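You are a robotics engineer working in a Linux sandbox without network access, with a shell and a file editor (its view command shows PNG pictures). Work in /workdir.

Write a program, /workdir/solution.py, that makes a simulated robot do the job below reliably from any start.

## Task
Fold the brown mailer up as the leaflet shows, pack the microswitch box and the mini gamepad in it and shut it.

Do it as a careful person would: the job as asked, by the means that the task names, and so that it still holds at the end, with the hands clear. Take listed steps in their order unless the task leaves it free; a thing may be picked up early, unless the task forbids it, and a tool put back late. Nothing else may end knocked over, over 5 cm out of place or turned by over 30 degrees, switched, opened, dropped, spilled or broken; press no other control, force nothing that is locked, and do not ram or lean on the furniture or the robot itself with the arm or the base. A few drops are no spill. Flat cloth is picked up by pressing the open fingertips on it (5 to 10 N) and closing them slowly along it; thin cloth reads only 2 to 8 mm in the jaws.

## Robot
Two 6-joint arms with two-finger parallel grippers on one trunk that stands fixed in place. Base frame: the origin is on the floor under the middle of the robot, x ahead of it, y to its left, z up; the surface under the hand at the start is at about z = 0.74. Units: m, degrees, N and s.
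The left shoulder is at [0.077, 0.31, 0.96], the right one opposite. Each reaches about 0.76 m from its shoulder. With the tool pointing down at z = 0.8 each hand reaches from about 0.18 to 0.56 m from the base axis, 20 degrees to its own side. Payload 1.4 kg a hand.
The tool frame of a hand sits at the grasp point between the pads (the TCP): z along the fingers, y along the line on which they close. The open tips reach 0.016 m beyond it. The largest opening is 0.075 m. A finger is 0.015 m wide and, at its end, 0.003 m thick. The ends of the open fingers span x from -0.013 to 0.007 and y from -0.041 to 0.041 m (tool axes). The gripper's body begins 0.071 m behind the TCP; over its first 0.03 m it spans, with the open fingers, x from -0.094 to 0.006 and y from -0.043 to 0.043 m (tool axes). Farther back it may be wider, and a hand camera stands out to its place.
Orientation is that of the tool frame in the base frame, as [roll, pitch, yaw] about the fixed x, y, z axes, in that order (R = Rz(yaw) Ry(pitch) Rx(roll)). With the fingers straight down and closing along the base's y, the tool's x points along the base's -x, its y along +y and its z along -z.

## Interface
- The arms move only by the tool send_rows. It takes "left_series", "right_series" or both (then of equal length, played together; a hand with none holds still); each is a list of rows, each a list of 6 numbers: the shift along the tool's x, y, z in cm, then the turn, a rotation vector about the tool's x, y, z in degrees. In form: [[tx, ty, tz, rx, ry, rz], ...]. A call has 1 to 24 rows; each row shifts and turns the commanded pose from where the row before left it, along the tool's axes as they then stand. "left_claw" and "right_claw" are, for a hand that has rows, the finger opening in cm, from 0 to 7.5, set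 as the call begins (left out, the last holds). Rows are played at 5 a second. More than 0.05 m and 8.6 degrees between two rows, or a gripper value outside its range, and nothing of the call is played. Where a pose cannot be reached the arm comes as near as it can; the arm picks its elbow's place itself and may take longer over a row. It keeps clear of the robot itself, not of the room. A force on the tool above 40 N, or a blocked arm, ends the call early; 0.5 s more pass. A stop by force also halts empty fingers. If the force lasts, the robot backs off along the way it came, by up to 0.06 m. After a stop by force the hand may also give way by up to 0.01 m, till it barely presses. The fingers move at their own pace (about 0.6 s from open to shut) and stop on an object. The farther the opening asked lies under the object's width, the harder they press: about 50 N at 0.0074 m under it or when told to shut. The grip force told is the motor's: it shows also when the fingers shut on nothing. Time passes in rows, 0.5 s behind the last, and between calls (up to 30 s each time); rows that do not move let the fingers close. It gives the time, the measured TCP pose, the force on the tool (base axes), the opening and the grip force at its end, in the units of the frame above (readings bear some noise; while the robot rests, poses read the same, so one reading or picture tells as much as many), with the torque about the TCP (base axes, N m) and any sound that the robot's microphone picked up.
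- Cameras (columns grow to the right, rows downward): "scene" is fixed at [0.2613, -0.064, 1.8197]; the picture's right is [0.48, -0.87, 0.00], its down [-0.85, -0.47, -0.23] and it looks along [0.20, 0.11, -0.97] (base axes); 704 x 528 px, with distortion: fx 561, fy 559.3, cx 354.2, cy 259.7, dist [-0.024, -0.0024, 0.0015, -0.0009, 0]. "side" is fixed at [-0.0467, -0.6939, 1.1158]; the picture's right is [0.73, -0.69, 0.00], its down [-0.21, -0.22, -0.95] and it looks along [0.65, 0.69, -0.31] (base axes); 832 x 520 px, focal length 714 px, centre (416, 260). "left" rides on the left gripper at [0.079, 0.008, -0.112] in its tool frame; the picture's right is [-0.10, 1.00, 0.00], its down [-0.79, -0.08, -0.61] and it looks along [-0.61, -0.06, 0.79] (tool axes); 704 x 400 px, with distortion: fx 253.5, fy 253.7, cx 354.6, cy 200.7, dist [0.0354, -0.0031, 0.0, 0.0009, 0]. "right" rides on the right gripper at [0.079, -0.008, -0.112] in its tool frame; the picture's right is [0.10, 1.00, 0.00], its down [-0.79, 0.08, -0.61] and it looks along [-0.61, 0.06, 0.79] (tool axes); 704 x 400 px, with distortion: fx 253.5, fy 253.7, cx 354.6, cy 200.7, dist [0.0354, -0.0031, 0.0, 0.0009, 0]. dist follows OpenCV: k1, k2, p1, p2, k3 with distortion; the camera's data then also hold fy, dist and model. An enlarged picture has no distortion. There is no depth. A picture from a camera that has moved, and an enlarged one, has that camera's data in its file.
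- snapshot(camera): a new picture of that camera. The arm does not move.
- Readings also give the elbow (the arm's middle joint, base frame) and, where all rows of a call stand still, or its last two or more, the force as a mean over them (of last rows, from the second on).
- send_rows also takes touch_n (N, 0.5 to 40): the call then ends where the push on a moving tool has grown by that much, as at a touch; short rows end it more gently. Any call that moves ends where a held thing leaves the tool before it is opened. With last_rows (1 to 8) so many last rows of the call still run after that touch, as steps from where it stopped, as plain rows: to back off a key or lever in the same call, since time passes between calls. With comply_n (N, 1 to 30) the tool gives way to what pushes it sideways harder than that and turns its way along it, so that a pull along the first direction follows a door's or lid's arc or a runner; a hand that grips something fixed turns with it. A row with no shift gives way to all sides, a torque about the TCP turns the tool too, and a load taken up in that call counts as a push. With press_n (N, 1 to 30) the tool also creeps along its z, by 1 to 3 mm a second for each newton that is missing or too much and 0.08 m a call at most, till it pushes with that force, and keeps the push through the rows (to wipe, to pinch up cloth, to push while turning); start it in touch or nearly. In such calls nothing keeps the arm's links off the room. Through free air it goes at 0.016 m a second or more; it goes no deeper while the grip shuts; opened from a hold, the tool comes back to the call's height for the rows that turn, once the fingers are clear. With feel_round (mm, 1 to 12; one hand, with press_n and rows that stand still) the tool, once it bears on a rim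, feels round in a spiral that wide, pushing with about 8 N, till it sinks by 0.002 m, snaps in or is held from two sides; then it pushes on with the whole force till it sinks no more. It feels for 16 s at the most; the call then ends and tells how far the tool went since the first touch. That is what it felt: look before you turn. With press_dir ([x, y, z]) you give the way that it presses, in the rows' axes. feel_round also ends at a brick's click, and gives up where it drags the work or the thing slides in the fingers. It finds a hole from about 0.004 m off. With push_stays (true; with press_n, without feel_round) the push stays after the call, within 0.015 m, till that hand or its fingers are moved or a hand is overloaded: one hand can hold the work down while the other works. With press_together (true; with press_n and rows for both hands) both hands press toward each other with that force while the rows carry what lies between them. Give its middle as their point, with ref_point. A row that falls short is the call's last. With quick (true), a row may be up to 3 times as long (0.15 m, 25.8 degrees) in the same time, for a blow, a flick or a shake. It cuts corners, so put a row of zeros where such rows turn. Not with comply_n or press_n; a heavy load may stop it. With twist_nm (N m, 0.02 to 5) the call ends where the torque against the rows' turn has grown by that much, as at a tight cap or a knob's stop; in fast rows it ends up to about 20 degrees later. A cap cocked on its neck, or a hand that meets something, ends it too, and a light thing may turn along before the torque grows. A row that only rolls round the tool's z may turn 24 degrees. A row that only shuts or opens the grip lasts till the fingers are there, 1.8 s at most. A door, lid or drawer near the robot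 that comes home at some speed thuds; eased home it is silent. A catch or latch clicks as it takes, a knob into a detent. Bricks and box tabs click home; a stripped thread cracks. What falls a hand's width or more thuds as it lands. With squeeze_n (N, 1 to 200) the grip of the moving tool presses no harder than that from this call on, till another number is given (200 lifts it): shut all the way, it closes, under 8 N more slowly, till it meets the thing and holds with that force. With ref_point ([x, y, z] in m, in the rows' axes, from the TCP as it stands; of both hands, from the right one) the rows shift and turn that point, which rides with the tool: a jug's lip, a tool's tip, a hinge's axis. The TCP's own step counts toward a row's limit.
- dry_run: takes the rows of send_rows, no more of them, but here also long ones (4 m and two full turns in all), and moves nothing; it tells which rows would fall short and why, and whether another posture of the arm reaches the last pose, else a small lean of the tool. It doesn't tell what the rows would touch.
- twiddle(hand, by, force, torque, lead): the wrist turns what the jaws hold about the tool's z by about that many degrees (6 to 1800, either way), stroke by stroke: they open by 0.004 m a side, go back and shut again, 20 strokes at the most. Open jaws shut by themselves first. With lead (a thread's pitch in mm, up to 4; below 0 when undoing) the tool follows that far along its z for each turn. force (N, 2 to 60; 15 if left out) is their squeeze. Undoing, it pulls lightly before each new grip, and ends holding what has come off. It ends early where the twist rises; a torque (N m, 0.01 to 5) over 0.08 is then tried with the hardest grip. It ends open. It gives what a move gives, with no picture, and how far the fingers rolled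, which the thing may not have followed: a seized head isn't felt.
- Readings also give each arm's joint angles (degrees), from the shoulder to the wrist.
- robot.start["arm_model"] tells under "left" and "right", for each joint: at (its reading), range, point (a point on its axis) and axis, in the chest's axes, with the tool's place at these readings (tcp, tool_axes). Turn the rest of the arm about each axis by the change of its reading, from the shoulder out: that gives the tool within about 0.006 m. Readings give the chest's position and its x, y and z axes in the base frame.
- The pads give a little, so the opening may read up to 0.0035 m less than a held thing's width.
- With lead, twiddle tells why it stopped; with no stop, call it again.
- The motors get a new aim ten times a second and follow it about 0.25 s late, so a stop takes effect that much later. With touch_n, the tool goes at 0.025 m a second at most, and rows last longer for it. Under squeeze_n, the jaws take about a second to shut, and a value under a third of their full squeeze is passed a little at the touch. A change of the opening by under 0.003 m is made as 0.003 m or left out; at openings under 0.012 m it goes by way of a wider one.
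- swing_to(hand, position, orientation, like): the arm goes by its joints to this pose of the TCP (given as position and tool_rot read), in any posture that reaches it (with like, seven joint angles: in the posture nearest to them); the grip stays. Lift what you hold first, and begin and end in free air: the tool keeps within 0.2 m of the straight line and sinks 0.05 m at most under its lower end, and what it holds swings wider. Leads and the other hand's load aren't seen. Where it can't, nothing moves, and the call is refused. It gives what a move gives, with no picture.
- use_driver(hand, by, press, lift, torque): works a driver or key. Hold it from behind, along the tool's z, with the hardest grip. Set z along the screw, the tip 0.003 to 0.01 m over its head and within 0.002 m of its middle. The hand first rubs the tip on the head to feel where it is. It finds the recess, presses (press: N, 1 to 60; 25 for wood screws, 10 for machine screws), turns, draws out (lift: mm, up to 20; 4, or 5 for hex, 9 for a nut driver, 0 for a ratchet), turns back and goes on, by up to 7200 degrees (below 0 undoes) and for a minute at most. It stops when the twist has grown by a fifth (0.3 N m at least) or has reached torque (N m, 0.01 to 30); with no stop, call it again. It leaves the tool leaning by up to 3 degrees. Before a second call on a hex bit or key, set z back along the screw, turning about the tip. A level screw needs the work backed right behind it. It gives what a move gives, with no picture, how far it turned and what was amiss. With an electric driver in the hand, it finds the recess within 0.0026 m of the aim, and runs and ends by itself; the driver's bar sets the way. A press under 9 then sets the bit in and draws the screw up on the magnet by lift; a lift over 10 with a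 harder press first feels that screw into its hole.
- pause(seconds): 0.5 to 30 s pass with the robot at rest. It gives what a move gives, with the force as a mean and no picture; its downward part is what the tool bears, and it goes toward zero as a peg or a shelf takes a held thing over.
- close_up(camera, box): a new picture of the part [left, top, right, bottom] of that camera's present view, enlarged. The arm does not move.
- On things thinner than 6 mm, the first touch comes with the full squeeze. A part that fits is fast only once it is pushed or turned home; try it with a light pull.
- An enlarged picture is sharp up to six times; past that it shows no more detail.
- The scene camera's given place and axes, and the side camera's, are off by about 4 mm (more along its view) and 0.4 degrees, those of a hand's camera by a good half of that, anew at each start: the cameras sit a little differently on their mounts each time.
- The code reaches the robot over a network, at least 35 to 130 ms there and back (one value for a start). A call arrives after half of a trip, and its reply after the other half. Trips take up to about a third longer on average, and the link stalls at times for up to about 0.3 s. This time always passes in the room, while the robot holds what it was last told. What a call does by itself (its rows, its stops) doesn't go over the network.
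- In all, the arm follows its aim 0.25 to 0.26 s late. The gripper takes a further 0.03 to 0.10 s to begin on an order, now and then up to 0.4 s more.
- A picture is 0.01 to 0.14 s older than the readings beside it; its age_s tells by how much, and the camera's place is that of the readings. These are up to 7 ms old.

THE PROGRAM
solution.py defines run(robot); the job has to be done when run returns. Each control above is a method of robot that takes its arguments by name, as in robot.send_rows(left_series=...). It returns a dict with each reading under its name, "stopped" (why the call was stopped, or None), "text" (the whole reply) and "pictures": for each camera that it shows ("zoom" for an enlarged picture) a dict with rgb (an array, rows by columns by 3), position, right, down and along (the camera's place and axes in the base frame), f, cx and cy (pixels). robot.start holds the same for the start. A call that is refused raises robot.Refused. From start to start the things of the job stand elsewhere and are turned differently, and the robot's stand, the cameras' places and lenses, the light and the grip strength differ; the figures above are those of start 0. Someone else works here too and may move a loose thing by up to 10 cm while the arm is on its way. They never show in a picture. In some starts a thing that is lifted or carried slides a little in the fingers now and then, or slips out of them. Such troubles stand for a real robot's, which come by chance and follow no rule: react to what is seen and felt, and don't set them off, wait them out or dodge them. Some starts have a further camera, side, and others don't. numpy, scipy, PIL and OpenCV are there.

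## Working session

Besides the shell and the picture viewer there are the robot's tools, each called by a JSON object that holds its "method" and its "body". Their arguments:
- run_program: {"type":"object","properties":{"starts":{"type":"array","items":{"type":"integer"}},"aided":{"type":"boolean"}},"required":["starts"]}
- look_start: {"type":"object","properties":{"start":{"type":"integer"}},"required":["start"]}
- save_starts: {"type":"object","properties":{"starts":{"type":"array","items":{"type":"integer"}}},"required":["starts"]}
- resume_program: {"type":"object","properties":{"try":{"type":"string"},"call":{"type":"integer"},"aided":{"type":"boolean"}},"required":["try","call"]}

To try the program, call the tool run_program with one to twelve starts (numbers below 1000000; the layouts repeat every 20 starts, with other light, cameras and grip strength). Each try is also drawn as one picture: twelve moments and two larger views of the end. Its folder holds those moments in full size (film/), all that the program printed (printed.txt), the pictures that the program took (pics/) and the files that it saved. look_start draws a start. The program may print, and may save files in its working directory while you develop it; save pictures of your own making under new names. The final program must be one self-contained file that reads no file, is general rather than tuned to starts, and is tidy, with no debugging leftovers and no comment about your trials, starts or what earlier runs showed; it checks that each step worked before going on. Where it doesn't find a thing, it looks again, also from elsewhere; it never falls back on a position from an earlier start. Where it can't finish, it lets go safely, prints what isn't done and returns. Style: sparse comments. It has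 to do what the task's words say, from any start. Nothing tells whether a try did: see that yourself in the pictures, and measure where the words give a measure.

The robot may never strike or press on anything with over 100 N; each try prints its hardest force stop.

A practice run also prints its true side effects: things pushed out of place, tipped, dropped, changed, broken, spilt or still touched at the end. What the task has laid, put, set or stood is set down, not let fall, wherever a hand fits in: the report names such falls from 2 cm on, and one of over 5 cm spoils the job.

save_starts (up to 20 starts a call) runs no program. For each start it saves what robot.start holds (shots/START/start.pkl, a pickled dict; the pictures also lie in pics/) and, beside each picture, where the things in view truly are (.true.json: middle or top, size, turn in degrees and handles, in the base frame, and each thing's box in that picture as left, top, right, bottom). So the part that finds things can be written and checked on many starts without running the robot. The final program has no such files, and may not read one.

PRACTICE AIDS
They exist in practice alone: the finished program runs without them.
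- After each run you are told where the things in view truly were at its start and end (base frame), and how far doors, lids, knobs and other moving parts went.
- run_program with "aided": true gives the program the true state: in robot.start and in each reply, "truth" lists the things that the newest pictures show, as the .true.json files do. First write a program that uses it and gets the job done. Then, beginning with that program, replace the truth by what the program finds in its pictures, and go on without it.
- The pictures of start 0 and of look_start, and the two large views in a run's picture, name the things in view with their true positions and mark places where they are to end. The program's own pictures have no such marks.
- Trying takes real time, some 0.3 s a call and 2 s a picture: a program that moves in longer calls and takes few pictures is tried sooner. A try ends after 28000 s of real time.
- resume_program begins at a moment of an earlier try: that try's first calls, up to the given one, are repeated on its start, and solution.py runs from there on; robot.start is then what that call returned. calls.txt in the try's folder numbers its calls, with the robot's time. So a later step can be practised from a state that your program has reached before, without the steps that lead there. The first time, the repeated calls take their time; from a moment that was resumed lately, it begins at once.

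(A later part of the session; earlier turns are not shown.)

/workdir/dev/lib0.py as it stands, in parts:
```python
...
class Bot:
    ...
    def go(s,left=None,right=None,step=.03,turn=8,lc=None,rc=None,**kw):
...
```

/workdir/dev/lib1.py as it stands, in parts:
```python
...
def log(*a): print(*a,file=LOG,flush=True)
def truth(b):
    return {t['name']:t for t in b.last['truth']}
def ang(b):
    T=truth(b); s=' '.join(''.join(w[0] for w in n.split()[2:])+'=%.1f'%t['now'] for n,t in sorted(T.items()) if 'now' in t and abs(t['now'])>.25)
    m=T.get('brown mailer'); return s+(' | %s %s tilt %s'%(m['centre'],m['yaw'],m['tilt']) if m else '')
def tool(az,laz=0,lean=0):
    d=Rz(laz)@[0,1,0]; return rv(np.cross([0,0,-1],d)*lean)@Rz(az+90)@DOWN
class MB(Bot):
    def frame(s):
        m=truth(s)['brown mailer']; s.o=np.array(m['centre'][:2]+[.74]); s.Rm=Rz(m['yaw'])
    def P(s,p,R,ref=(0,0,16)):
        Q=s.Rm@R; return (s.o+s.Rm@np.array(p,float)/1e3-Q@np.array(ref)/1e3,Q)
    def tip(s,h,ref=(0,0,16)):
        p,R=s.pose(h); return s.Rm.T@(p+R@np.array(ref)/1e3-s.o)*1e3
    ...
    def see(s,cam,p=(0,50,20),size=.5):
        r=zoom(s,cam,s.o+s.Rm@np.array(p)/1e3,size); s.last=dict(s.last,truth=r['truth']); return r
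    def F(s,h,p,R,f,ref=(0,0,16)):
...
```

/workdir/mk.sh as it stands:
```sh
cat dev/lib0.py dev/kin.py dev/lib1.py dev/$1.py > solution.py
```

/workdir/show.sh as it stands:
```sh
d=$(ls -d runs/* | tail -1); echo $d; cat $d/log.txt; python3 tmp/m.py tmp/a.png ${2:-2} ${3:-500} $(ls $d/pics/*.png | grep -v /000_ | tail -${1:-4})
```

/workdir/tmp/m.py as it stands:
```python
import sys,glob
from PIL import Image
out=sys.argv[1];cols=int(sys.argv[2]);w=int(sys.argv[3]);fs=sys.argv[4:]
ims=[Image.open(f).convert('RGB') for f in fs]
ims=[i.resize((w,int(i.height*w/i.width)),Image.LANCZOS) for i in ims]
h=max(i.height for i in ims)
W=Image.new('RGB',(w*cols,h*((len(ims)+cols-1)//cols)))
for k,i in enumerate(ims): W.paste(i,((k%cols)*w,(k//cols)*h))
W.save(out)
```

```bash
cd /workdir; sh show.sh 2 2 400
```

```text
runs/015_start1
 l tip [-18.7  35.4  -1. ] err [35.3 29.8 57.6] [  4.2 -11.6   0. ] F [ 0.3  2.9 14. ]  | [0.431, 0.042, 0.741] -82.0 tilt 0 
12 1.5 touch [-119.6    4.3] [1. 4.] 0.0 | edge [-105.4    4.5] [-5.  2.] -0.0 | push [-105.8    4.8] [1. 2.] 0.1 | lift [-101.3   14.9] [ 0. -4.] 1.3 | wait [-101.6   14.4] [ 0. -1.] 1.3
12 3 touch [-122.3    4.3] [-2.  3.] 1.3 | edge [-105.4    4.2] [-8.  2.] 1.2 | push [-105.2    4.9] [-3.  1.] 1.2 | lift [-104.4    9.9] [ 1. -5.] 5.4 | wait [-104.5    9.5] [-2. -4.] 5.4
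5 2 touch [-119.6    3.2] [-0.  3.] -0.0 | edge [-105.4    3.5] [-7.  3.] -0.0 | push [-105.6    4. ] [1. 0.] -0.0 | lift [-103.8   10.9] [-1. -3.] 1.1 | wait [-103.7   10.6] [-0. -2.] 1.1
25 2 touch [-120.1    6.5] [-3.  7.] 1.1 | edge [-105.8    6.8] [-5.  3.] 0.7 | push [-106.4    7.2] [ 1. -0.] 0.7 | lift [-102.1   18.7] [ 0. -2.] 1.2 | wait [-102.1   18.4] [-1. -1.] 1.2
40 2 touch [-120.3    9. ] [-4.  8.] 1.2 | edge [-107.5    8.8] [-7.  5.] 1.0 | push [-107.9    9.7] [-0.  0.] 1.1 | lift [-103.5   20.6] [-0. -4.] 1.3 | wait [-101.6   22.1] [-1. -0.] 1.3
25 4 touch [-120.3    6.8] [-1.  5.] 1.3 | edge [-106.1    6.7] [-5.  2.] 0.9 | push [-105.4    7.4] [-1.  1.] 0.9 | lift [-88.   28.3] [ 5. -3.] 0.7 | wait [-85.9  28.4] [ 0. -1.] 0.7
```

```bash
cd /workdir
cat > dev/e4.py <<'E'
def run(robot):
    b=MB(robot); b.frame()
    RL=tool(0,-90,40)
    H=[-15,35]
    b.go(left=b.P(H+[100],RL),right=b.P([150,-130,100],tool(90,0,10)),lc=0,rc=3.5)
    b.see('scene')
    b.go(left=b.P(H+[15],RL)); b.go(left=b.P(H+[2],RL),step=.003); b.go(left=b.F('left',H+[4],RL,[0,0,-20]),step=.004,turn=3)
    fw=lambda:truth(b)['brown mailer front wall']['now']
    for lean,N in ((8,5),(8,5),(12,4),(12,6)):
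        b.frame()
        RR=tool(90,0,lean); ref=(0,17.5,16)
        if (RR@[0,1,0])[1]>0: ref=(0,-17.5,16)
        def W(y,z,f=(0,0)): return b.F('right',[25,y,z],RR,[0,f[0],f[1]],ref)
        def g(w,tag=None,**k):
            b.go(right=w,**k)
            if tag is not None: log(tag,np.round(b.tip('right',ref)[1:],1),np.round(b.Rm.T@b.last['right_ft_force'],0)[1:],fw(),truth(b)['brown mailer']['tilt'])
        def arc(t,r,f=0,ft=0):
            c,s=np.cos(np.radians(t)),np.sin(np.radians(t)); return W(y0+59-r*c,z0+r*s,(f*c+ft*s,-f*s+ft*c))
        g(W(-120,40));g(W(-120,12));g(W(-120,-3),step=.003)
        z0=b.tip('right',ref)[2]
        g(W(-116,z0,(1,-2)),step=.003,turn=2)
        g(W(-100,z0,(2,-2)),step=.003,turn=2)
        y0=b.tip('right',ref)[1]
        g(W(y0,z0,(N,-2.5)),'push',step=.004,turn=2)
        y0=b.tip('right',ref)[1]
        g(arc(10,59,N,1),'lift',step=.01)
        if fw()>3: break
        g(W(-125,30))
    else: return
    for t in (20,30,40,50): g(arc(t,59,N,1),t,step=.01)
    b.see('side',[25,-80,30],.2)
    g([arc(t,r,0,2) for t,r in ((60,48),(70,45))],'70',step=.01)
    for top in (90,110,130):
        g([arc(t,45,0,2) for t in range(70,top+1,10)],top,step=.01)
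        b.see('side',[25,-50,30],.25)
        g([arc(t,45) for t in range(top,top-41,-10)],'back40',step=.01)
        g([arc(top-55,45)],'back55',step=.01)
    g(W(-70,100),'off')
    for i in range(3):
        b.last=robot.pause(seconds=10); log(ang(b))
    b.see('side',[0,-50,30],.35)
E
sh mk.sh e4
```

```text
(no output)
```

{"method": "run_program", "body": {"starts": [1], "aided": true}}

```text
start 1: the program ran to its end; ended at 76 s after 36 calls; force stops 0; side effects: mailer is still touched; picture: runs/016_start1/film.png
truly, at the start (base frame, m): brown mailer middle [0.431, 0.042, 0.741], turned -82.0 degrees; microswitch box middle [0.471, -0.23, 0.748], turned -154.0 degrees; brown mailer inside top [0.435, 0.043, 0.743], turned -82.0 degrees; mini gamepad middle [0.57, 0.373, 0.748], turned -156.0 degrees; brown mailer left inner wall middle [0.405, 0.223, 0.741], turned to -0.0 degrees (shut 90.0, open 0.0); brown mailer right inner wall middle [0.456, -0.139, 0.741], turned to -0.0 degrees (shut 90.0, open 0.0); brown mailer left wall top middle [0.409, 0.191, 0.741], turned to -0.0 degrees (shut 90.0, open 0.0)
truly, at the end (base frame, m): brown mailer middle [0.431, 0.042, 0.741], turned -82.0 degrees; microswitch box middle [0.471, -0.23, 0.748], turned -154.0 degrees; brown mailer inside top [0.435, 0.042, 0.743], turned -82.0 degrees; mini gamepad middle [0.57, 0.373, 0.748], turned -156.0 degrees; brown mailer back wall middle [0.511, 0.053, 0.741], turned to 0.0 degrees (shut 90.0, open 0.0); brown mailer left back ear middle [0.494, 0.16, 0.742], turned to 0.0 degrees (shut 90.0, open 0.0); brown mailer left outer wall middle [0.414, 0.159, 0.742], turned to 0.0 degrees (shut 90.0, open 0.0); brown mailer front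 wall middle [0.351, 0.03, 0.742], turned to 0.3 degrees (shut 90.0, open 0.0); brown mailer lid middle [0.59, 0.065, 0.742], turned to -0.0 degrees (shut 90.0, open 0.0); brown mailer left wall top middle [0.409, 0.191, 0.742], turned to -0.0 degrees (shut 90.0, open 0.0); brown mailer right front ear middle [0.367, -0.076, 0.742], turned to -0.0 degrees (shut 90.0, open 0.0); brown mailer left front ear middle [0.337, 0.137, 0.742], turned to 0.0 degrees (shut 90.0, open 0.0); brown mailer right back ear middle [0.525, -0.053, 0.742], turned to 0.0 degrees (shut 90.0, open 0.0); brown mailer left lid wing middle [0.576, 0.162, 0.741], turned to 0.0 degrees (shut 90.0, open 0.0); brown mailer right outer wall middle [0.447, -0.075, 0.741], turned to 0.0 degrees (shut 90.0, open 0.0); brown mailer left inner wall middle [0.405, 0.223, 0.742], turned to -0.0 degrees (shut 90.0, open 0.0)
truly, parts that move: brown mailer left inner wall turns from 90 (shut) to 0 (open) degrees: -0 at the start, -0 to -0 on the way, -0 at the end; brown mailer right inner wall turns from 90 (shut) to 0 (open) degrees: -0 at the start, -0 to -0 on the way, -0 at the end; brown mailer left wall top turns from 90 (shut) to 0 (open) degrees: -0 at the start, -0 to -0 on the way, -0 at the end; brown mailer back wall turns from 90 (shut) to 0 (open) degrees: -0 at the start, -0 to -0 on the way, 0 at the end; brown mailer right front ear turns from 90 (shut) to 0 (open) degrees: -0 at the start, -0 to -0 on the way, -0 at the end; brown mailer left back ear turns from 90 (shut) to 0 (open) degrees: 0 at the start, 0 to 0 on the way, 0 at the end; brown mailer left outer wall turns from 90 (shut) to 0 (open) degrees: -0 at the start, -0 to -0 on the way, 0 at the end; brown mailer front wall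 turns from 90 (shut) to 0 (open) degrees: 0 at the start, 0 to 3.1 on the way, 0.3 at the end
```

```bash
cd /workdir; sh show.sh 6 3 400
```

```text
runs/016_start1
push [-104.2    4. ] [1. 2.] 0.0 0
lift [-103.7    7.7] [-5. -2.] 3.1 0
20 [-88.1  16. ] [-1. -2.] 0.3 0
30 [-70.2  33.4] [-1. -1.] 0.3 0
40 [-67.2  38.8] [-1. -2.] 0.3 0
50 [-61.7  47.1] [-8.  1.] 0.3 0
70 [-47.2  52.2] [-8. -0.] 0.3 0
90 [-32.8  53.3] [-4.  0.] 0.3 0
back40 [-75.1  34.4] [ 2. -1.] 0.3 0
back55 [-82.7  26.9] [2. 0.] 0.3 0
110 [-17.9  48.7] [-6.  0.] 0.3 0
back40 [-62.   42.5] [ 5. -2.] 0.3 0
back55 [-71.7  35.5] [2. 0.] 0.3 0
130 [-7.1 39.3] [-4. -0.] 0.3 0
back40 [-44.9  44.9] [ 5. -0.] 0.3 0
back55 [-57.4  43.4] [-7. -0.] 0.3 0
off [-69.7  94.7] [-4. -2.] 0.3 0
fw=0.3 | [0.431, 0.042, 0.741] -82.0 tilt 0
fw=0.3 | [0.431, 0.042, 0.741] -82.0 tilt 0
fw=0.3 | [0.431, 0.042, 0.741] -82.0 tilt 0
```

```bash
cd /workdir; cat > dev/e4.py <<'E'
def run(robot):
    b=MB(robot); b.frame()
    RL=tool(0,-90,40)
    H=[-15,35]
    b.go(left=b.P(H+[100],RL),right=b.P([150,-130,100],tool(90,0,10)),lc=0,rc=4.5)
    b.see('scene')
    b.go(left=b.P(H+[15],RL)); b.go(left=b.P(H+[2],RL),step=.003); b.go(left=b.F('left',H+[4],RL,[0,0,-8]),step=.004,turn=3)
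    b.go(left=b.F('left',[-15,-30,4],RL,[0,-2,-8]),step=.01); b.frame(); log(ang(b))
    b.go(left=b.F('left',list(b.tip('left')[:2])+[4],RL,[0,0,-20]),step=.004,turn=3); b.frame(); log(ang(b))
    fw=lambda:truth(b)['brown mailer front wall']['now']
    RR=tool(90,0,15); ref=(0,22.5,16)
    if (RR@[0,1,0])[1]>0: ref=(0,-22.5,16)
    def W(y,z,f=(0,0)): return b.F('right',[25,y,z],RR,[0,f[0],f[1]],ref)
    def g(w,tag=None,**k):
        b.go(right=w,**k)
        if tag is not None: log(tag,np.round(b.tip('right',ref)[1:],1),np.round(b.Rm.T@b.last['right_ft_force'],1)[1:],fw(),truth(b)['brown mailer']['tilt'])
    y0=-105;z0=-3
    def arc(t,r,f=0,ft=0):
        c,s=np.cos(np.radians(t)),np.sin(np.radians(t)); return W(y0+59-r*c,z0+r*s,(f*c+ft*s,-f*s+ft*c))
    g(W(-120,40));g(W(-120,-3),step=.004);g(arc(0,59,5),'push',step=.004)
    b.see('side',[25,-80,10],.2)
    for t in (4,8,12,16,20,30,40,50): g(arc(t,59,5),t,step=.01)
    if fw()<10: return
    b.see('side',[25,-80,30],.2)
    z0=3
    g([arc(t,r,0,2) for t,r in ((60,48),(70,45))],'70',step=.01)
    for top in (90,110,130):
        g([arc(t,45,0,2) for t in range(70,top+1,10)],top,step=.01)
        b.see('side',[25,-50,30],.25)
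        g([arc(t,45) for t in range(top,top-41,-10)],'back40',step=.01)
        g([arc(top-55,45)],'back55',step=.01)
    g(W(-70,100),'off')
    for i in range(3):
        b.last=robot.pause(seconds=10); log(ang(b))
    b.see('side',[0,-50,30],.35)
E
sh mk.sh e4
```

```text
(no output)
```

{"method": "run_program", "body": {"starts": [1], "aided": true}}

```text
start 1: the program ran to its end; ended at 29 s after 19 calls; force stops 0; side effects: mailer is still touched; picture: runs/017_start1/film.png
truly, at the start (base frame, m): brown mailer middle [0.431, 0.042, 0.741], turned -82.0 degrees; microswitch box middle [0.471, -0.23, 0.748], turned -154.0 degrees; brown mailer inside top [0.435, 0.043, 0.743], turned -82.0 degrees; mini gamepad middle [0.57, 0.373, 0.748], turned -156.0 degrees; brown mailer left inner wall middle [0.405, 0.223, 0.741], turned to -0.0 degrees (shut 90.0, open 0.0); brown mailer right inner wall middle [0.456, -0.139, 0.741], turned to -0.0 degrees (shut 90.0, open 0.0); brown mailer left wall top middle [0.409, 0.191, 0.741], turned to -0.0 degrees (shut 90.0, open 0.0)
truly, at the end (base frame, m): brown mailer middle [0.385, 0.034, 0.741], turned -81.0 degrees; microswitch box middle [0.471, -0.23, 0.748], turned -154.0 degrees; brown mailer inside top [0.389, 0.035, 0.743], turned -81.0 degrees; mini gamepad middle [0.57, 0.373, 0.748], turned -156.0 degrees; brown mailer front wall middle [0.305, 0.021, 0.741], turned to -0.0 degrees (shut 90.0, open 0.0); brown mailer back wall middle [0.465, 0.048, 0.741], turned to 0.0 degrees (shut 90.0, open 0.0); brown mailer right front ear middle [0.324, -0.085, 0.742], turned to 0.0 degrees (shut 90.0, open 0.0); brown mailer left back ear middle [0.446, 0.154, 0.742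], turned to 0.0 degrees (shut 90.0, open 0.0); brown mailer left outer wall middle [0.366, 0.151, 0.742], turned to 0.2 degrees (shut 90.0, open 0.0); brown mailer right outer wall middle [0.404, -0.082, 0.742], turned to 0.1 degrees (shut 90.0, open 0.0); brown mailer left wall top middle [0.36, 0.183, 0.742], turned to 0.0 degrees (shut 90.0, open 0.0); brown mailer lid middle [0.543, 0.061, 0.742], turned to -0.0 degrees (shut 90.0, open 0.0); brown mailer left front ear middle [0.289, 0.127, 0.741], turned to 0.0 degrees (shut 90.0, open 0.0); brown mailer right wall top middle [0.41, -0.114, 0.742], turned to -0.0 degrees (shut 90.0, open 0.0); brown mailer right back ear middle [0.481, -0.058, 0.742], turned to 0.0 degrees (shut 90.0, open 0.0); brown mailer left lid wing middle [0.527, 0.158, 0.742], turned to 0.0 degrees (shut 90.0, open 0.0)
truly, parts that move: brown mailer left inner wall turns from 90 (shut) to 0 (open) degrees: -0 at the start, -0 to -0 on the way, -0 at the end; brown mailer right inner wall turns from 90 (shut) to 0 (open) degrees: -0 at the start, -0 to -0 on the way, 0 at the end; brown mailer left wall top turns from 90 (shut) to 0 (open) degrees: -0 at the start, -0 to -0 on the way, 0 at the end; brown mailer back wall turns from 90 (shut) to 0 (open) degrees: -0 at the start, -0 to -0 on the way, 0 at the end; brown mailer right front ear turns from 90 (shut) to 0 (open) degrees: -0 at the start, -0 to -0 on the way, 0 at the end; brown mailer left back ear turns from 90 (shut) to 0 (open) degrees: 0 at the start, 0 to 0 on the way, 0 at the end; brown mailer left outer wall turns from 90 (shut) to 0 (open) degrees: -0 at the start, -0 to 0.2 on the way, 0.2 at the end; brown mailer front wall turns from 90 (shut) to 0 (open) degrees: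 0 at the start, 0 to 10.3 on the way, -0 at the end
```

```bash
cd /workdir; sh show.sh 6 3 400
```

```text
runs/017_start1
 | [0.385, 0.035, 0.741] -81.0 tilt 0
 | [0.384, 0.035, 0.741] -81.0 tilt 0
push [-103.4   -0. ] [-6.4  1.6] -0.0 0
4 [-103.3    0.3] [-4.8 -0.4] 0.0 0
8 [-103.2    0.9] [-4.6 -2.5] 0.3 0
12 [-103.3    2.6] [-7.  -1.2] 2.4 0
16 [-103.2    4.7] [ 0.5 -5.8] 4.1 0
20 [-102.9    7.2] [-4.1 -3. ] 6.9 0
30 [-102.6   12.2] [-4.3 -4.3] 10.3 0
40 [-93.9  21.5] [-0.7 -3.7] -0.0 0
50 [-75.1  30.2] [ 0.7 -2.5] -0.0 0
```

```bash
cd /workdir
python3 - <<'E'
s=open('dev/e4.py').read()
s=s.replace("[-15,-30,4]","[-15,-40,4]").replace("RR=tool(90,0,15)","RR=tool(90,0,25)").replace("y0=-105;z0=-3","y0=-107;z0=-3")
s=s.replace("g(W(-120,40));g(W(-120,-3),step=.004);g(arc(0,59,5),'push',step=.004)","g(W(-125,40));g(W(-125,-6),step=.004);g(W(y0,-6,(4,0)),'push',step=.004)")
s=s.replace("for t in (4,8,12,16,20,30,40,50): g(arc(t,59,5),t,step=.01)","for t in (4,8,12,16,20,30,40,50): g(arc(t,57,3,min(3,t/4)),t,step=.01)")
s=s.replace(",0,2)",",0,4)")
open('dev/e4.py','w').write(s)
E
sh mk.sh e4
```

```text
(no output)
```

{"method": "run_program", "body": {"starts": [1], "aided": true}}

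```text
start 1: the program ran to its end; ended at 80 s after 38 calls; force stops 0; side effects: mailer is still touched; picture: runs/018_start1/film.png
truly, at the start (base frame, m): brown mailer middle [0.431, 0.042, 0.741], turned -82.0 degrees; microswitch box middle [0.471, -0.23, 0.748], turned -154.0 degrees; brown mailer inside top [0.435, 0.043, 0.743], turned -82.0 degrees; mini gamepad middle [0.57, 0.373, 0.748], turned -156.0 degrees; brown mailer left inner wall middle [0.405, 0.223, 0.741], turned to -0.0 degrees (shut 90.0, open 0.0); brown mailer right inner wall middle [0.456, -0.139, 0.741], turned to -0.0 degrees (shut 90.0, open 0.0); brown mailer left wall top middle [0.409, 0.191, 0.741], turned to -0.0 degrees (shut 90.0, open 0.0)
truly, at the end (base frame, m): brown mailer middle [0.381, 0.032, 0.741], turned -79.0 degrees; microswitch box middle [0.471, -0.23, 0.748], turned -154.0 degrees; brown mailer inside top [0.385, 0.033, 0.743], turned -79.0 degrees; mini gamepad middle [0.57, 0.373, 0.748], turned -156.0 degrees; brown mailer back wall middle [0.461, 0.048, 0.742], turned to 0.1 degrees (shut 90.0, open 0.0); brown mailer front wall middle [0.318, 0.02, 0.768], turned to 65.0 degrees (shut 90.0, open 0.0); brown mailer left outer wall middle [0.358, 0.148, 0.742], turned to 0.5 degrees (shut 90.0, open 0.0); brown mailer left back ear middle [0.438, 0.153, 0.742], turned to 0.0 degrees (shut 90.0, open 0.0); brown mailer right front ear middle [0.34, -0.086, 0.767], turned to 0.0 degrees (shut 90.0, open 0.0); brown mailer left front ear middle [0.298, 0.125, 0.767], turned to 0.0 degrees (shut 90.0, open 0.0); brown mailer left wall top middle [0.351, 0.18, 0.742], turned to 0.0 degrees (shut 90.0, open 0.0); brown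 mailer lid middle [0.538, 0.063, 0.742], turned to -0.1 degrees (shut 90.0, open 0.0); brown mailer right back ear middle [0.48, -0.058, 0.742], turned to 0.2 degrees (shut 90.0, open 0.0); brown mailer right outer wall middle [0.404, -0.084, 0.742], turned to 0.1 degrees (shut 90.0, open 0.0); brown mailer left lid wing middle [0.519, 0.16, 0.742], turned to 0.0 degrees (shut 90.0, open 0.0); brown mailer left inner wall middle [0.345, 0.211, 0.742], turned to 0.0 degrees (shut 90.0, open 0.0)
truly, parts that move: brown mailer left inner wall turns from 90 (shut) to 0 (open) degrees: -0 at the start, -0 to -0 on the way, 0 at the end; brown mailer right inner wall turns from 90 (shut) to 0 (open) degrees: -0 at the start, -0 to -0 on the way, 0 at the end; brown mailer left wall top turns from 90 (shut) to 0 (open) degrees: -0 at the start, -0 to -0 on the way, 0 at the end; brown mailer back wall turns from 90 (shut) to 0 (open) degrees: -0 at the start, -0 to 0.6 on the way, 0.1 at the end; brown mailer right front ear turns from 90 (shut) to 0 (open) degrees: -0 at the start, -0 to -0 on the way, 0 at the end; brown mailer left back ear turns from 90 (shut) to 0 (open) degrees: 0 at the start, 0 to 0 on the way, 0 at the end; brown mailer left outer wall turns from 90 (shut) to 0 (open) degrees: -0 at the start, -0 to 0.6 on the way, 0.5 at the end; brown mailer front wall turns from 90 (shut) to 0 (open) degrees: 0 at the start, 0 to 128 on the way, 65 at the end
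```

```bash
cd /workdir; sh show.sh 6 3 400
```

```text
runs/018_start1
 | [0.376, 0.033, 0.741] -81.0 tilt 0
 | [0.376, 0.033, 0.741] -81.0 tilt 0
push [-102.7   -1.9] [-4.6  1.8] -0.0 0
4 [-102.5   -0.7] [-4.  -2.4] 0.8 0
8 [-102.4    3.7] [-2. -3.] 5.1 0
12 [-101.8    6.9] [-1.4 -2.7] 8.1 0
16 [-101.2    9.7] [-3.3 -4.3] 10.6 0
20 [-100.9   11.5] [-3.4 -3.3] 12.6 0
30 [-98.8  18.4] [-2.8 -6.3] 18.9 0
40 [-95.3  24.2] [-1.9 -7.3] 23.8 0
50 [-91.6  28.6] [-4.1 -3.8] 29.0 1
70 [-76.6  38.9] [-6.7 -1. ] 47.5 0
90 [-54.8  47. ] [-6.9  2.1] 71.7 0
back40 [-80.4  32.1] [ 1.9 -1.9] 43.8 0
back55 [-85.4  27.5] [0.9 0.3] 37.6 0
110 [-34.5  47.2] [-5.6  3.2] 99.9 0
back40 [-66.4  40.4] [ 5.4 -4.9] 60.7 0
back55 [-74.5  35.5] [ 1.  -0.6] 51.5 0
130 [-16.6  40.3] [-5.2  4.7] 127.9 0
back40 [-49.3  44.1] [ 1.1 -0.7] 81.0 0
back55 [-60.9  41.8] [ 1.6 -1. ] 66.6 0
off [-71.6  97.7] [ 0.1 -1.2] 65.0 0
fw=65.0 low=0.5 | [0.381, 0.032, 0.741] -79.0 tilt 0
fw=65.0 low=0.5 | [0.381, 0.032, 0.741] -79.0 tilt 0
fw=65.0 low=0.5 | [0.381, 0.032, 0.741] -79.0 tilt 0
```

```bash
cd /workdir; ls; cat dev/lib0.py dev/kin.py dev/lib1.py
```

```text
dev
mk.sh
pics
rec.pkl
runs
shots
show.sh
solution.py
start0
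tmp
import json, pickle, time
import numpy as np
import cv2
from scipy.spatial.transform import Rotation as Rot
np.set_printoptions(precision=4, suppress=True, linewidth=160)
def rpy(a): return Rot.from_euler('xyz', a, degrees=True).as_matrix()
def rv(v): return Rot.from_rotvec(v, degrees=True).as_matrix()
def Rx(a): return rv([a,0,0])
def Ry(a): return rv([0,a,0])
def Rz(a): return rv([0,0,a])
def lg(R): return Rot.from_matrix(R).as_rotvec(degrees=True)
DOWN=np.diag([-1.,1,-1])
def extra(r):
    x=[l for l in r['text'].split('\n') if not l.startswith(('t:','left_','right_','chest','left joints allow','right joints allow','stops so far'))]
    if x: log('   >>',' / '.join(x))
    if 'out of reach' in r['text']: raise SystemExit
REC=open('rec.pkl','wb')
class Bot:
    def __init__(s, robot):
        s.r=robot; s.last=robot.start
        s.cmd={h:s.pose(h) for h in ('left','right')}
    def pose(s,h): return np.array(s.last[h+'_position'],float), rpy(s.last[h+'_tool_rot'])
    def rows(s,h,way,step,turn):
        p,R=s.cmd[h]; out=[]
        for q,Q in way:
            q=np.array(q,float); w=lg(R.T@Q)
            n=max(1,int(np.ceil(max(np.linalg.norm(q-p)/step,np.linalg.norm(w)/turn)-1e-6)))
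            d=(q-p)/n
            for i in range(n):
                out.append(list(R.T@d*100)+list(w/n)); R=R@rv(w/n); p=p+d
        return out
    def go(s,left=None,right=None,step=.03,turn=8,lc=None,rc=None,**kw):
        ways={h:w for h,w in (('left',left),('right',right)) if w is not None}
        ways={h:([w] if isinstance(w,tuple) else w) for h,w in ways.items()}
        rows={h:s.rows(h,w,step,turn) for h,w in ways.items()}
        n=max(map(len,rows.values()))
        for h in rows: rows[h]+=[[0.]*6]*(n-len(rows[h]))
        for i in range(0,n,24):
            a={h+'_series':[[float(x) for x in r] for r in v[i:i+24]] for h,v in rows.items()}
            if lc is not None: a['left_claw']=lc
            if rc is not None: a['right_claw']=rc
            s.last=s.r.send_rows(**a,**kw)
            extra(s.last)
            if s.last['stopped']:
                log('STOP',s.last['stopped'])
                for h in ways: s.cmd[h]=s.pose(h)
                return s.last
        for h,w in ways.items():
            s.cmd[h]=(np.array(w[-1][0],float),w[-1][1])
            pickle.dump((h,s.cmd[h],s.pose(h),s.last[h+'_joint angles'],s.last[h+'_ft_force'],s.last[h+'_ft_torque']),REC); REC.flush()
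        return s.last
    def rep(s,h,tag=''):
        p,R=s.pose(h);q,Q=s.cmd[h]
        print(tag,h,'p',p,'err mm',np.round((p-q)*1e3,1),'deg',np.round(lg(R@Q.T),1),'F',s.last[h+'_ft_force'],'w',s.last[h+'_width'],'t',s.last['t'])
def project(c,P):
    d=np.asarray(P,float)-c['position']; z=d@c['along']
    x=d@c['right']/z; y=d@c['down']/z
    if c.get('dist') is not None:
        k1,k2,p1,p2,k3=c['dist']; r=x*x+y*y; k=1+r*(k1+r*(k2+r*k3))
        x,y=x*k+2*p1*x*y+p2*(r+2*x*x),y*k+p1*(r+2*y*y)+2*p2*x*y
    return np.stack([c['f']*x+c['cx'],c.get('fy',c['f'])*y+c['cy']],-1)
def zoom(bot,cam,P,size):
    c=bot.r.start['pictures'][cam]; u,v=project(c,P); H,W=c['rgb'].shape[:2]
    w=size*c['f']/((np.array(P)-c['position'])@c['along'])/2; h=w*H/W
    return bot.r.close_up(camera=cam,box=[int(max(0,u-w)),int(max(0,v-h)),int(min(W,u+w)),int(min(H,v+h))])
def rod(a,t):
    K=np.array([[0,-a[2],a[1]],[a[2],0,-a[0]],[-a[1],a[0],0]]); return np.eye(3)+np.sin(t)*K+(1-np.cos(t))*K@K
class Arm:
    def __init__(s,m,chest):
        k=[0,1,3,4,5,6]
        s.at=np.array(m['at'])[k]; s.lim=np.array(m['range'])[k]
        s.pt=np.array(m['point'])[k]+chest; ax=np.array(m['axis'])[k]; s.ax=ax/np.linalg.norm(ax,axis=1)[:,None]
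        s.tcp=np.array(m['tcp'])+chest; U,_,V=np.linalg.svd(np.array(m['tool_axes']).T); s.R=U@V
    def fk(s,q,full=False):
        R=np.eye(3);t=np.zeros(3);pts=[];axs=[]
        for i in range(6):
            pts.append(R@s.pt[i]+t);axs.append(R@s.ax[i])
            Q=rod(s.ax[i],np.radians(q[i]-s.at[i]))
            t=t+R@(s.pt[i]-Q@s.pt[i]);R=R@Q
        p=R@s.tcp+t
        if full: return p,R@s.R,np.array(pts),np.array(axs)
        return p,R@s.R
    def ik(s,p,R,q=None,it=40):
        q=np.array(s.at if q is None else q,float)
        for _ in range(it):
            a,A,pts,axs=s.fk(q,True)
            e=np.r_[p-a,.2*np.radians(lg(R@A.T))]
            if np.linalg.norm(e)<1e-4: break
            J=np.vstack([np.cross(axs,a-pts).T,.2*axs.T])
            d=np.degrees(np.linalg.solve(J.T@J+1e-4*np.eye(6),J.T@e))
            q=np.clip(q+d*min(1,25/np.abs(d).max()),s.lim[:,0],s.lim[:,1])
        return q,np.linalg.norm(e)
LOG=open('log.txt','w')
def log(*a): print(*a,file=LOG,flush=True)
def truth(b):
    return {t['name']:t for t in b.last['truth']}
def ang(b):
    T=truth(b); s=' '.join(''.join(w[0] for w in n.split()[2:])+'=%.1f'%t['now'] for n,t in sorted(T.items()) if 'now' in t and abs(t['now'])>.25)
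    m=T.get('brown mailer'); return s+(' | %s %s tilt %s'%(m['centre'],m['yaw'],m['tilt']) if m else '')
def tool(az,laz=0,lean=0):
    d=Rz(laz)@[0,1,0]; return rv(np.cross([0,0,-1],d)*lean)@Rz(az+90)@DOWN
class MB(Bot):
    def frame(s):
        m=truth(s)['brown mailer']; s.o=np.array(m['centre'][:2]+[.74]); s.Rm=Rz(m['yaw'])
    def P(s,p,R,ref=(0,0,16)):
        Q=s.Rm@R; return (s.o+s.Rm@np.array(p,float)/1e3-Q@np.array(ref)/1e3,Q)
    def tip(s,h,ref=(0,0,16)):
        p,R=s.pose(h); return s.Rm.T@(p+R@np.array(ref)/1e3-s.o)*1e3
    def rep(s,h,tag=''):
        p,R=s.pose(h);q,Q=s.cmd[h]
        log(tag,h[0],'tip',np.round(s.tip(h),1),'err',np.round(s.Rm.T@(p-q)*1e3,1),np.round(s.Rm.T@lg(R@Q.T),1),'F',np.round(s.Rm.T@s.last[h+'_ft_force'],1),ang(s),s.last.get('sound',''))
    def see(s,cam,p=(0,50,20),size=.5):
        r=zoom(s,cam,s.o+s.Rm@np.array(p)/1e3,size); s.last=dict(s.last,truth=r['truth']); return r
    def F(s,h,p,R,f,ref=(0,0,16)):
        P,Q=s.P(p,R,ref)
        if not hasattr(s,'A'): s.A={k:Arm(s.r.start['arm_model'][k],np.array([0,0,.96])) for k in ('left','right')}
        A=s.A[h]; q,e=A.ik(P,Q,np.array(s.last[h+'_joint angles'])[[0,1,3,4,5,6]])
        a,_,pts,axs=A.fk(q,True); c=P+Q@np.array(ref)/1e3
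        dq=np.cross(axs,c-pts)@(s.Rm@np.array(f,float))/np.array([80,80,80,11,11,11])
        p0,R0=A.fk(q); p1,R1=A.fk(q+np.degrees(dq))
        return (P+p1-p0,R1@R0.T@Q)
```

```bash
cd /workdir; cat dev/e4.py; cat show.sh mk.sh; ls runs; ls tmp; ls start0/pics; ls shots/1 shots/1/*
```

```text
def run(robot):
    b=MB(robot); b.frame()
    RL=tool(0,-90,40)
    H=[-15,35]
    b.go(left=b.P(H+[100],RL),right=b.P([150,-130,100],tool(90,0,10)),lc=0,rc=4.5)
    b.see('scene')
    b.go(left=b.P(H+[15],RL)); b.go(left=b.P(H+[2],RL),step=.003); b.go(left=b.F('left',H+[4],RL,[0,0,-8]),step=.004,turn=3)
    b.go(left=b.F('left',[-15,-40,4],RL,[0,-2,-8]),step=.01); b.frame(); log(ang(b))
    b.go(left=b.F('left',list(b.tip('left')[:2])+[4],RL,[0,0,-20]),step=.004,turn=3); b.frame(); log(ang(b))
    fw=lambda:truth(b)['brown mailer front wall']['now']
    RR=tool(90,0,25); ref=(0,22.5,16)
    if (RR@[0,1,0])[1]>0: ref=(0,-22.5,16)
    def W(y,z,f=(0,0)): return b.F('right',[25,y,z],RR,[0,f[0],f[1]],ref)
    def g(w,tag=None,**k):
        b.go(right=w,**k)
        if tag is not None: log(tag,np.round(b.tip('right',ref)[1:],1),np.round(b.Rm.T@b.last['right_ft_force'],1)[1:],fw(),truth(b)['brown mailer']['tilt'])
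    y0=-107;z0=-3
    def arc(t,r,f=0,ft=0):
        c,s=np.cos(np.radians(t)),np.sin(np.radians(t)); return W(y0+59-r*c,z0+r*s,(f*c+ft*s,-f*s+ft*c))
    g(W(-125,40));g(W(-125,-6),step=.004);g(W(y0,-6,(4,0)),'push',step=.004)
    b.see('side',[25,-80,10],.2)
    for t in (4,8,12,16,20,30,40,50): g(arc(t,57,3,min(3,t/4)),t,step=.01)
    if fw()<10: return
    b.see('side',[25,-80,30],.2)
    z0=3
    g([arc(t,r,0,4) for t,r in ((60,48),(70,45))],'70',step=.01)
    for top in (90,110,130):
        g([arc(t,45,0,4) for t in range(70,top+1,10)],top,step=.01)
        b.see('side',[25,-50,30],.25)
        g([arc(t,45) for t in range(top,top-41,-10)],'back40',step=.01)
        g([arc(top-55,45)],'back55',step=.01)
    g(W(-70,100),'off')
    for i in range(3):
        b.last=robot.pause(seconds=10); log(ang(b))
    b.see('side',[0,-50,30],.35)
d=$(ls -d runs/* | tail -1); echo $d; cat $d/log.txt; python3 tmp/m.py tmp/a.png ${2:-2} ${3:-500} $(ls $d/pics/*.png | grep -v /000_ | tail -${1:-4})
cat dev/lib0.py dev/kin.py dev/lib1.py dev/$1.py > solution.py
002_start1
003_start1
004_start15
005_start15
006_start7
007_start7
008_start7
009_start7
010_start7
011_start7
012_start7
013_start1
014_start1
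015_start1
016_start1
017_start1
018_start1
a.png
b.png
geo.py
ikt.py
m.py
reach.py
rect.py
rect2.py
scenes0.png
scenes1.png
st.py
top.py
000_left.json
000_left.png
000_right.json
000_right.png
000_scene.json
000_scene.png
000_side.json
000_side.png
shots/1/start.pkl

shots/1:
pics
start.pkl

shots/1/pics:
000_left.json
000_left.png
000_left.true.json
000_right.json
000_right.png
000_right.true.json
000_scene.json
000_scene.png
000_scene.true.json
000_side.json
000_side.png
000_side.true.json
```

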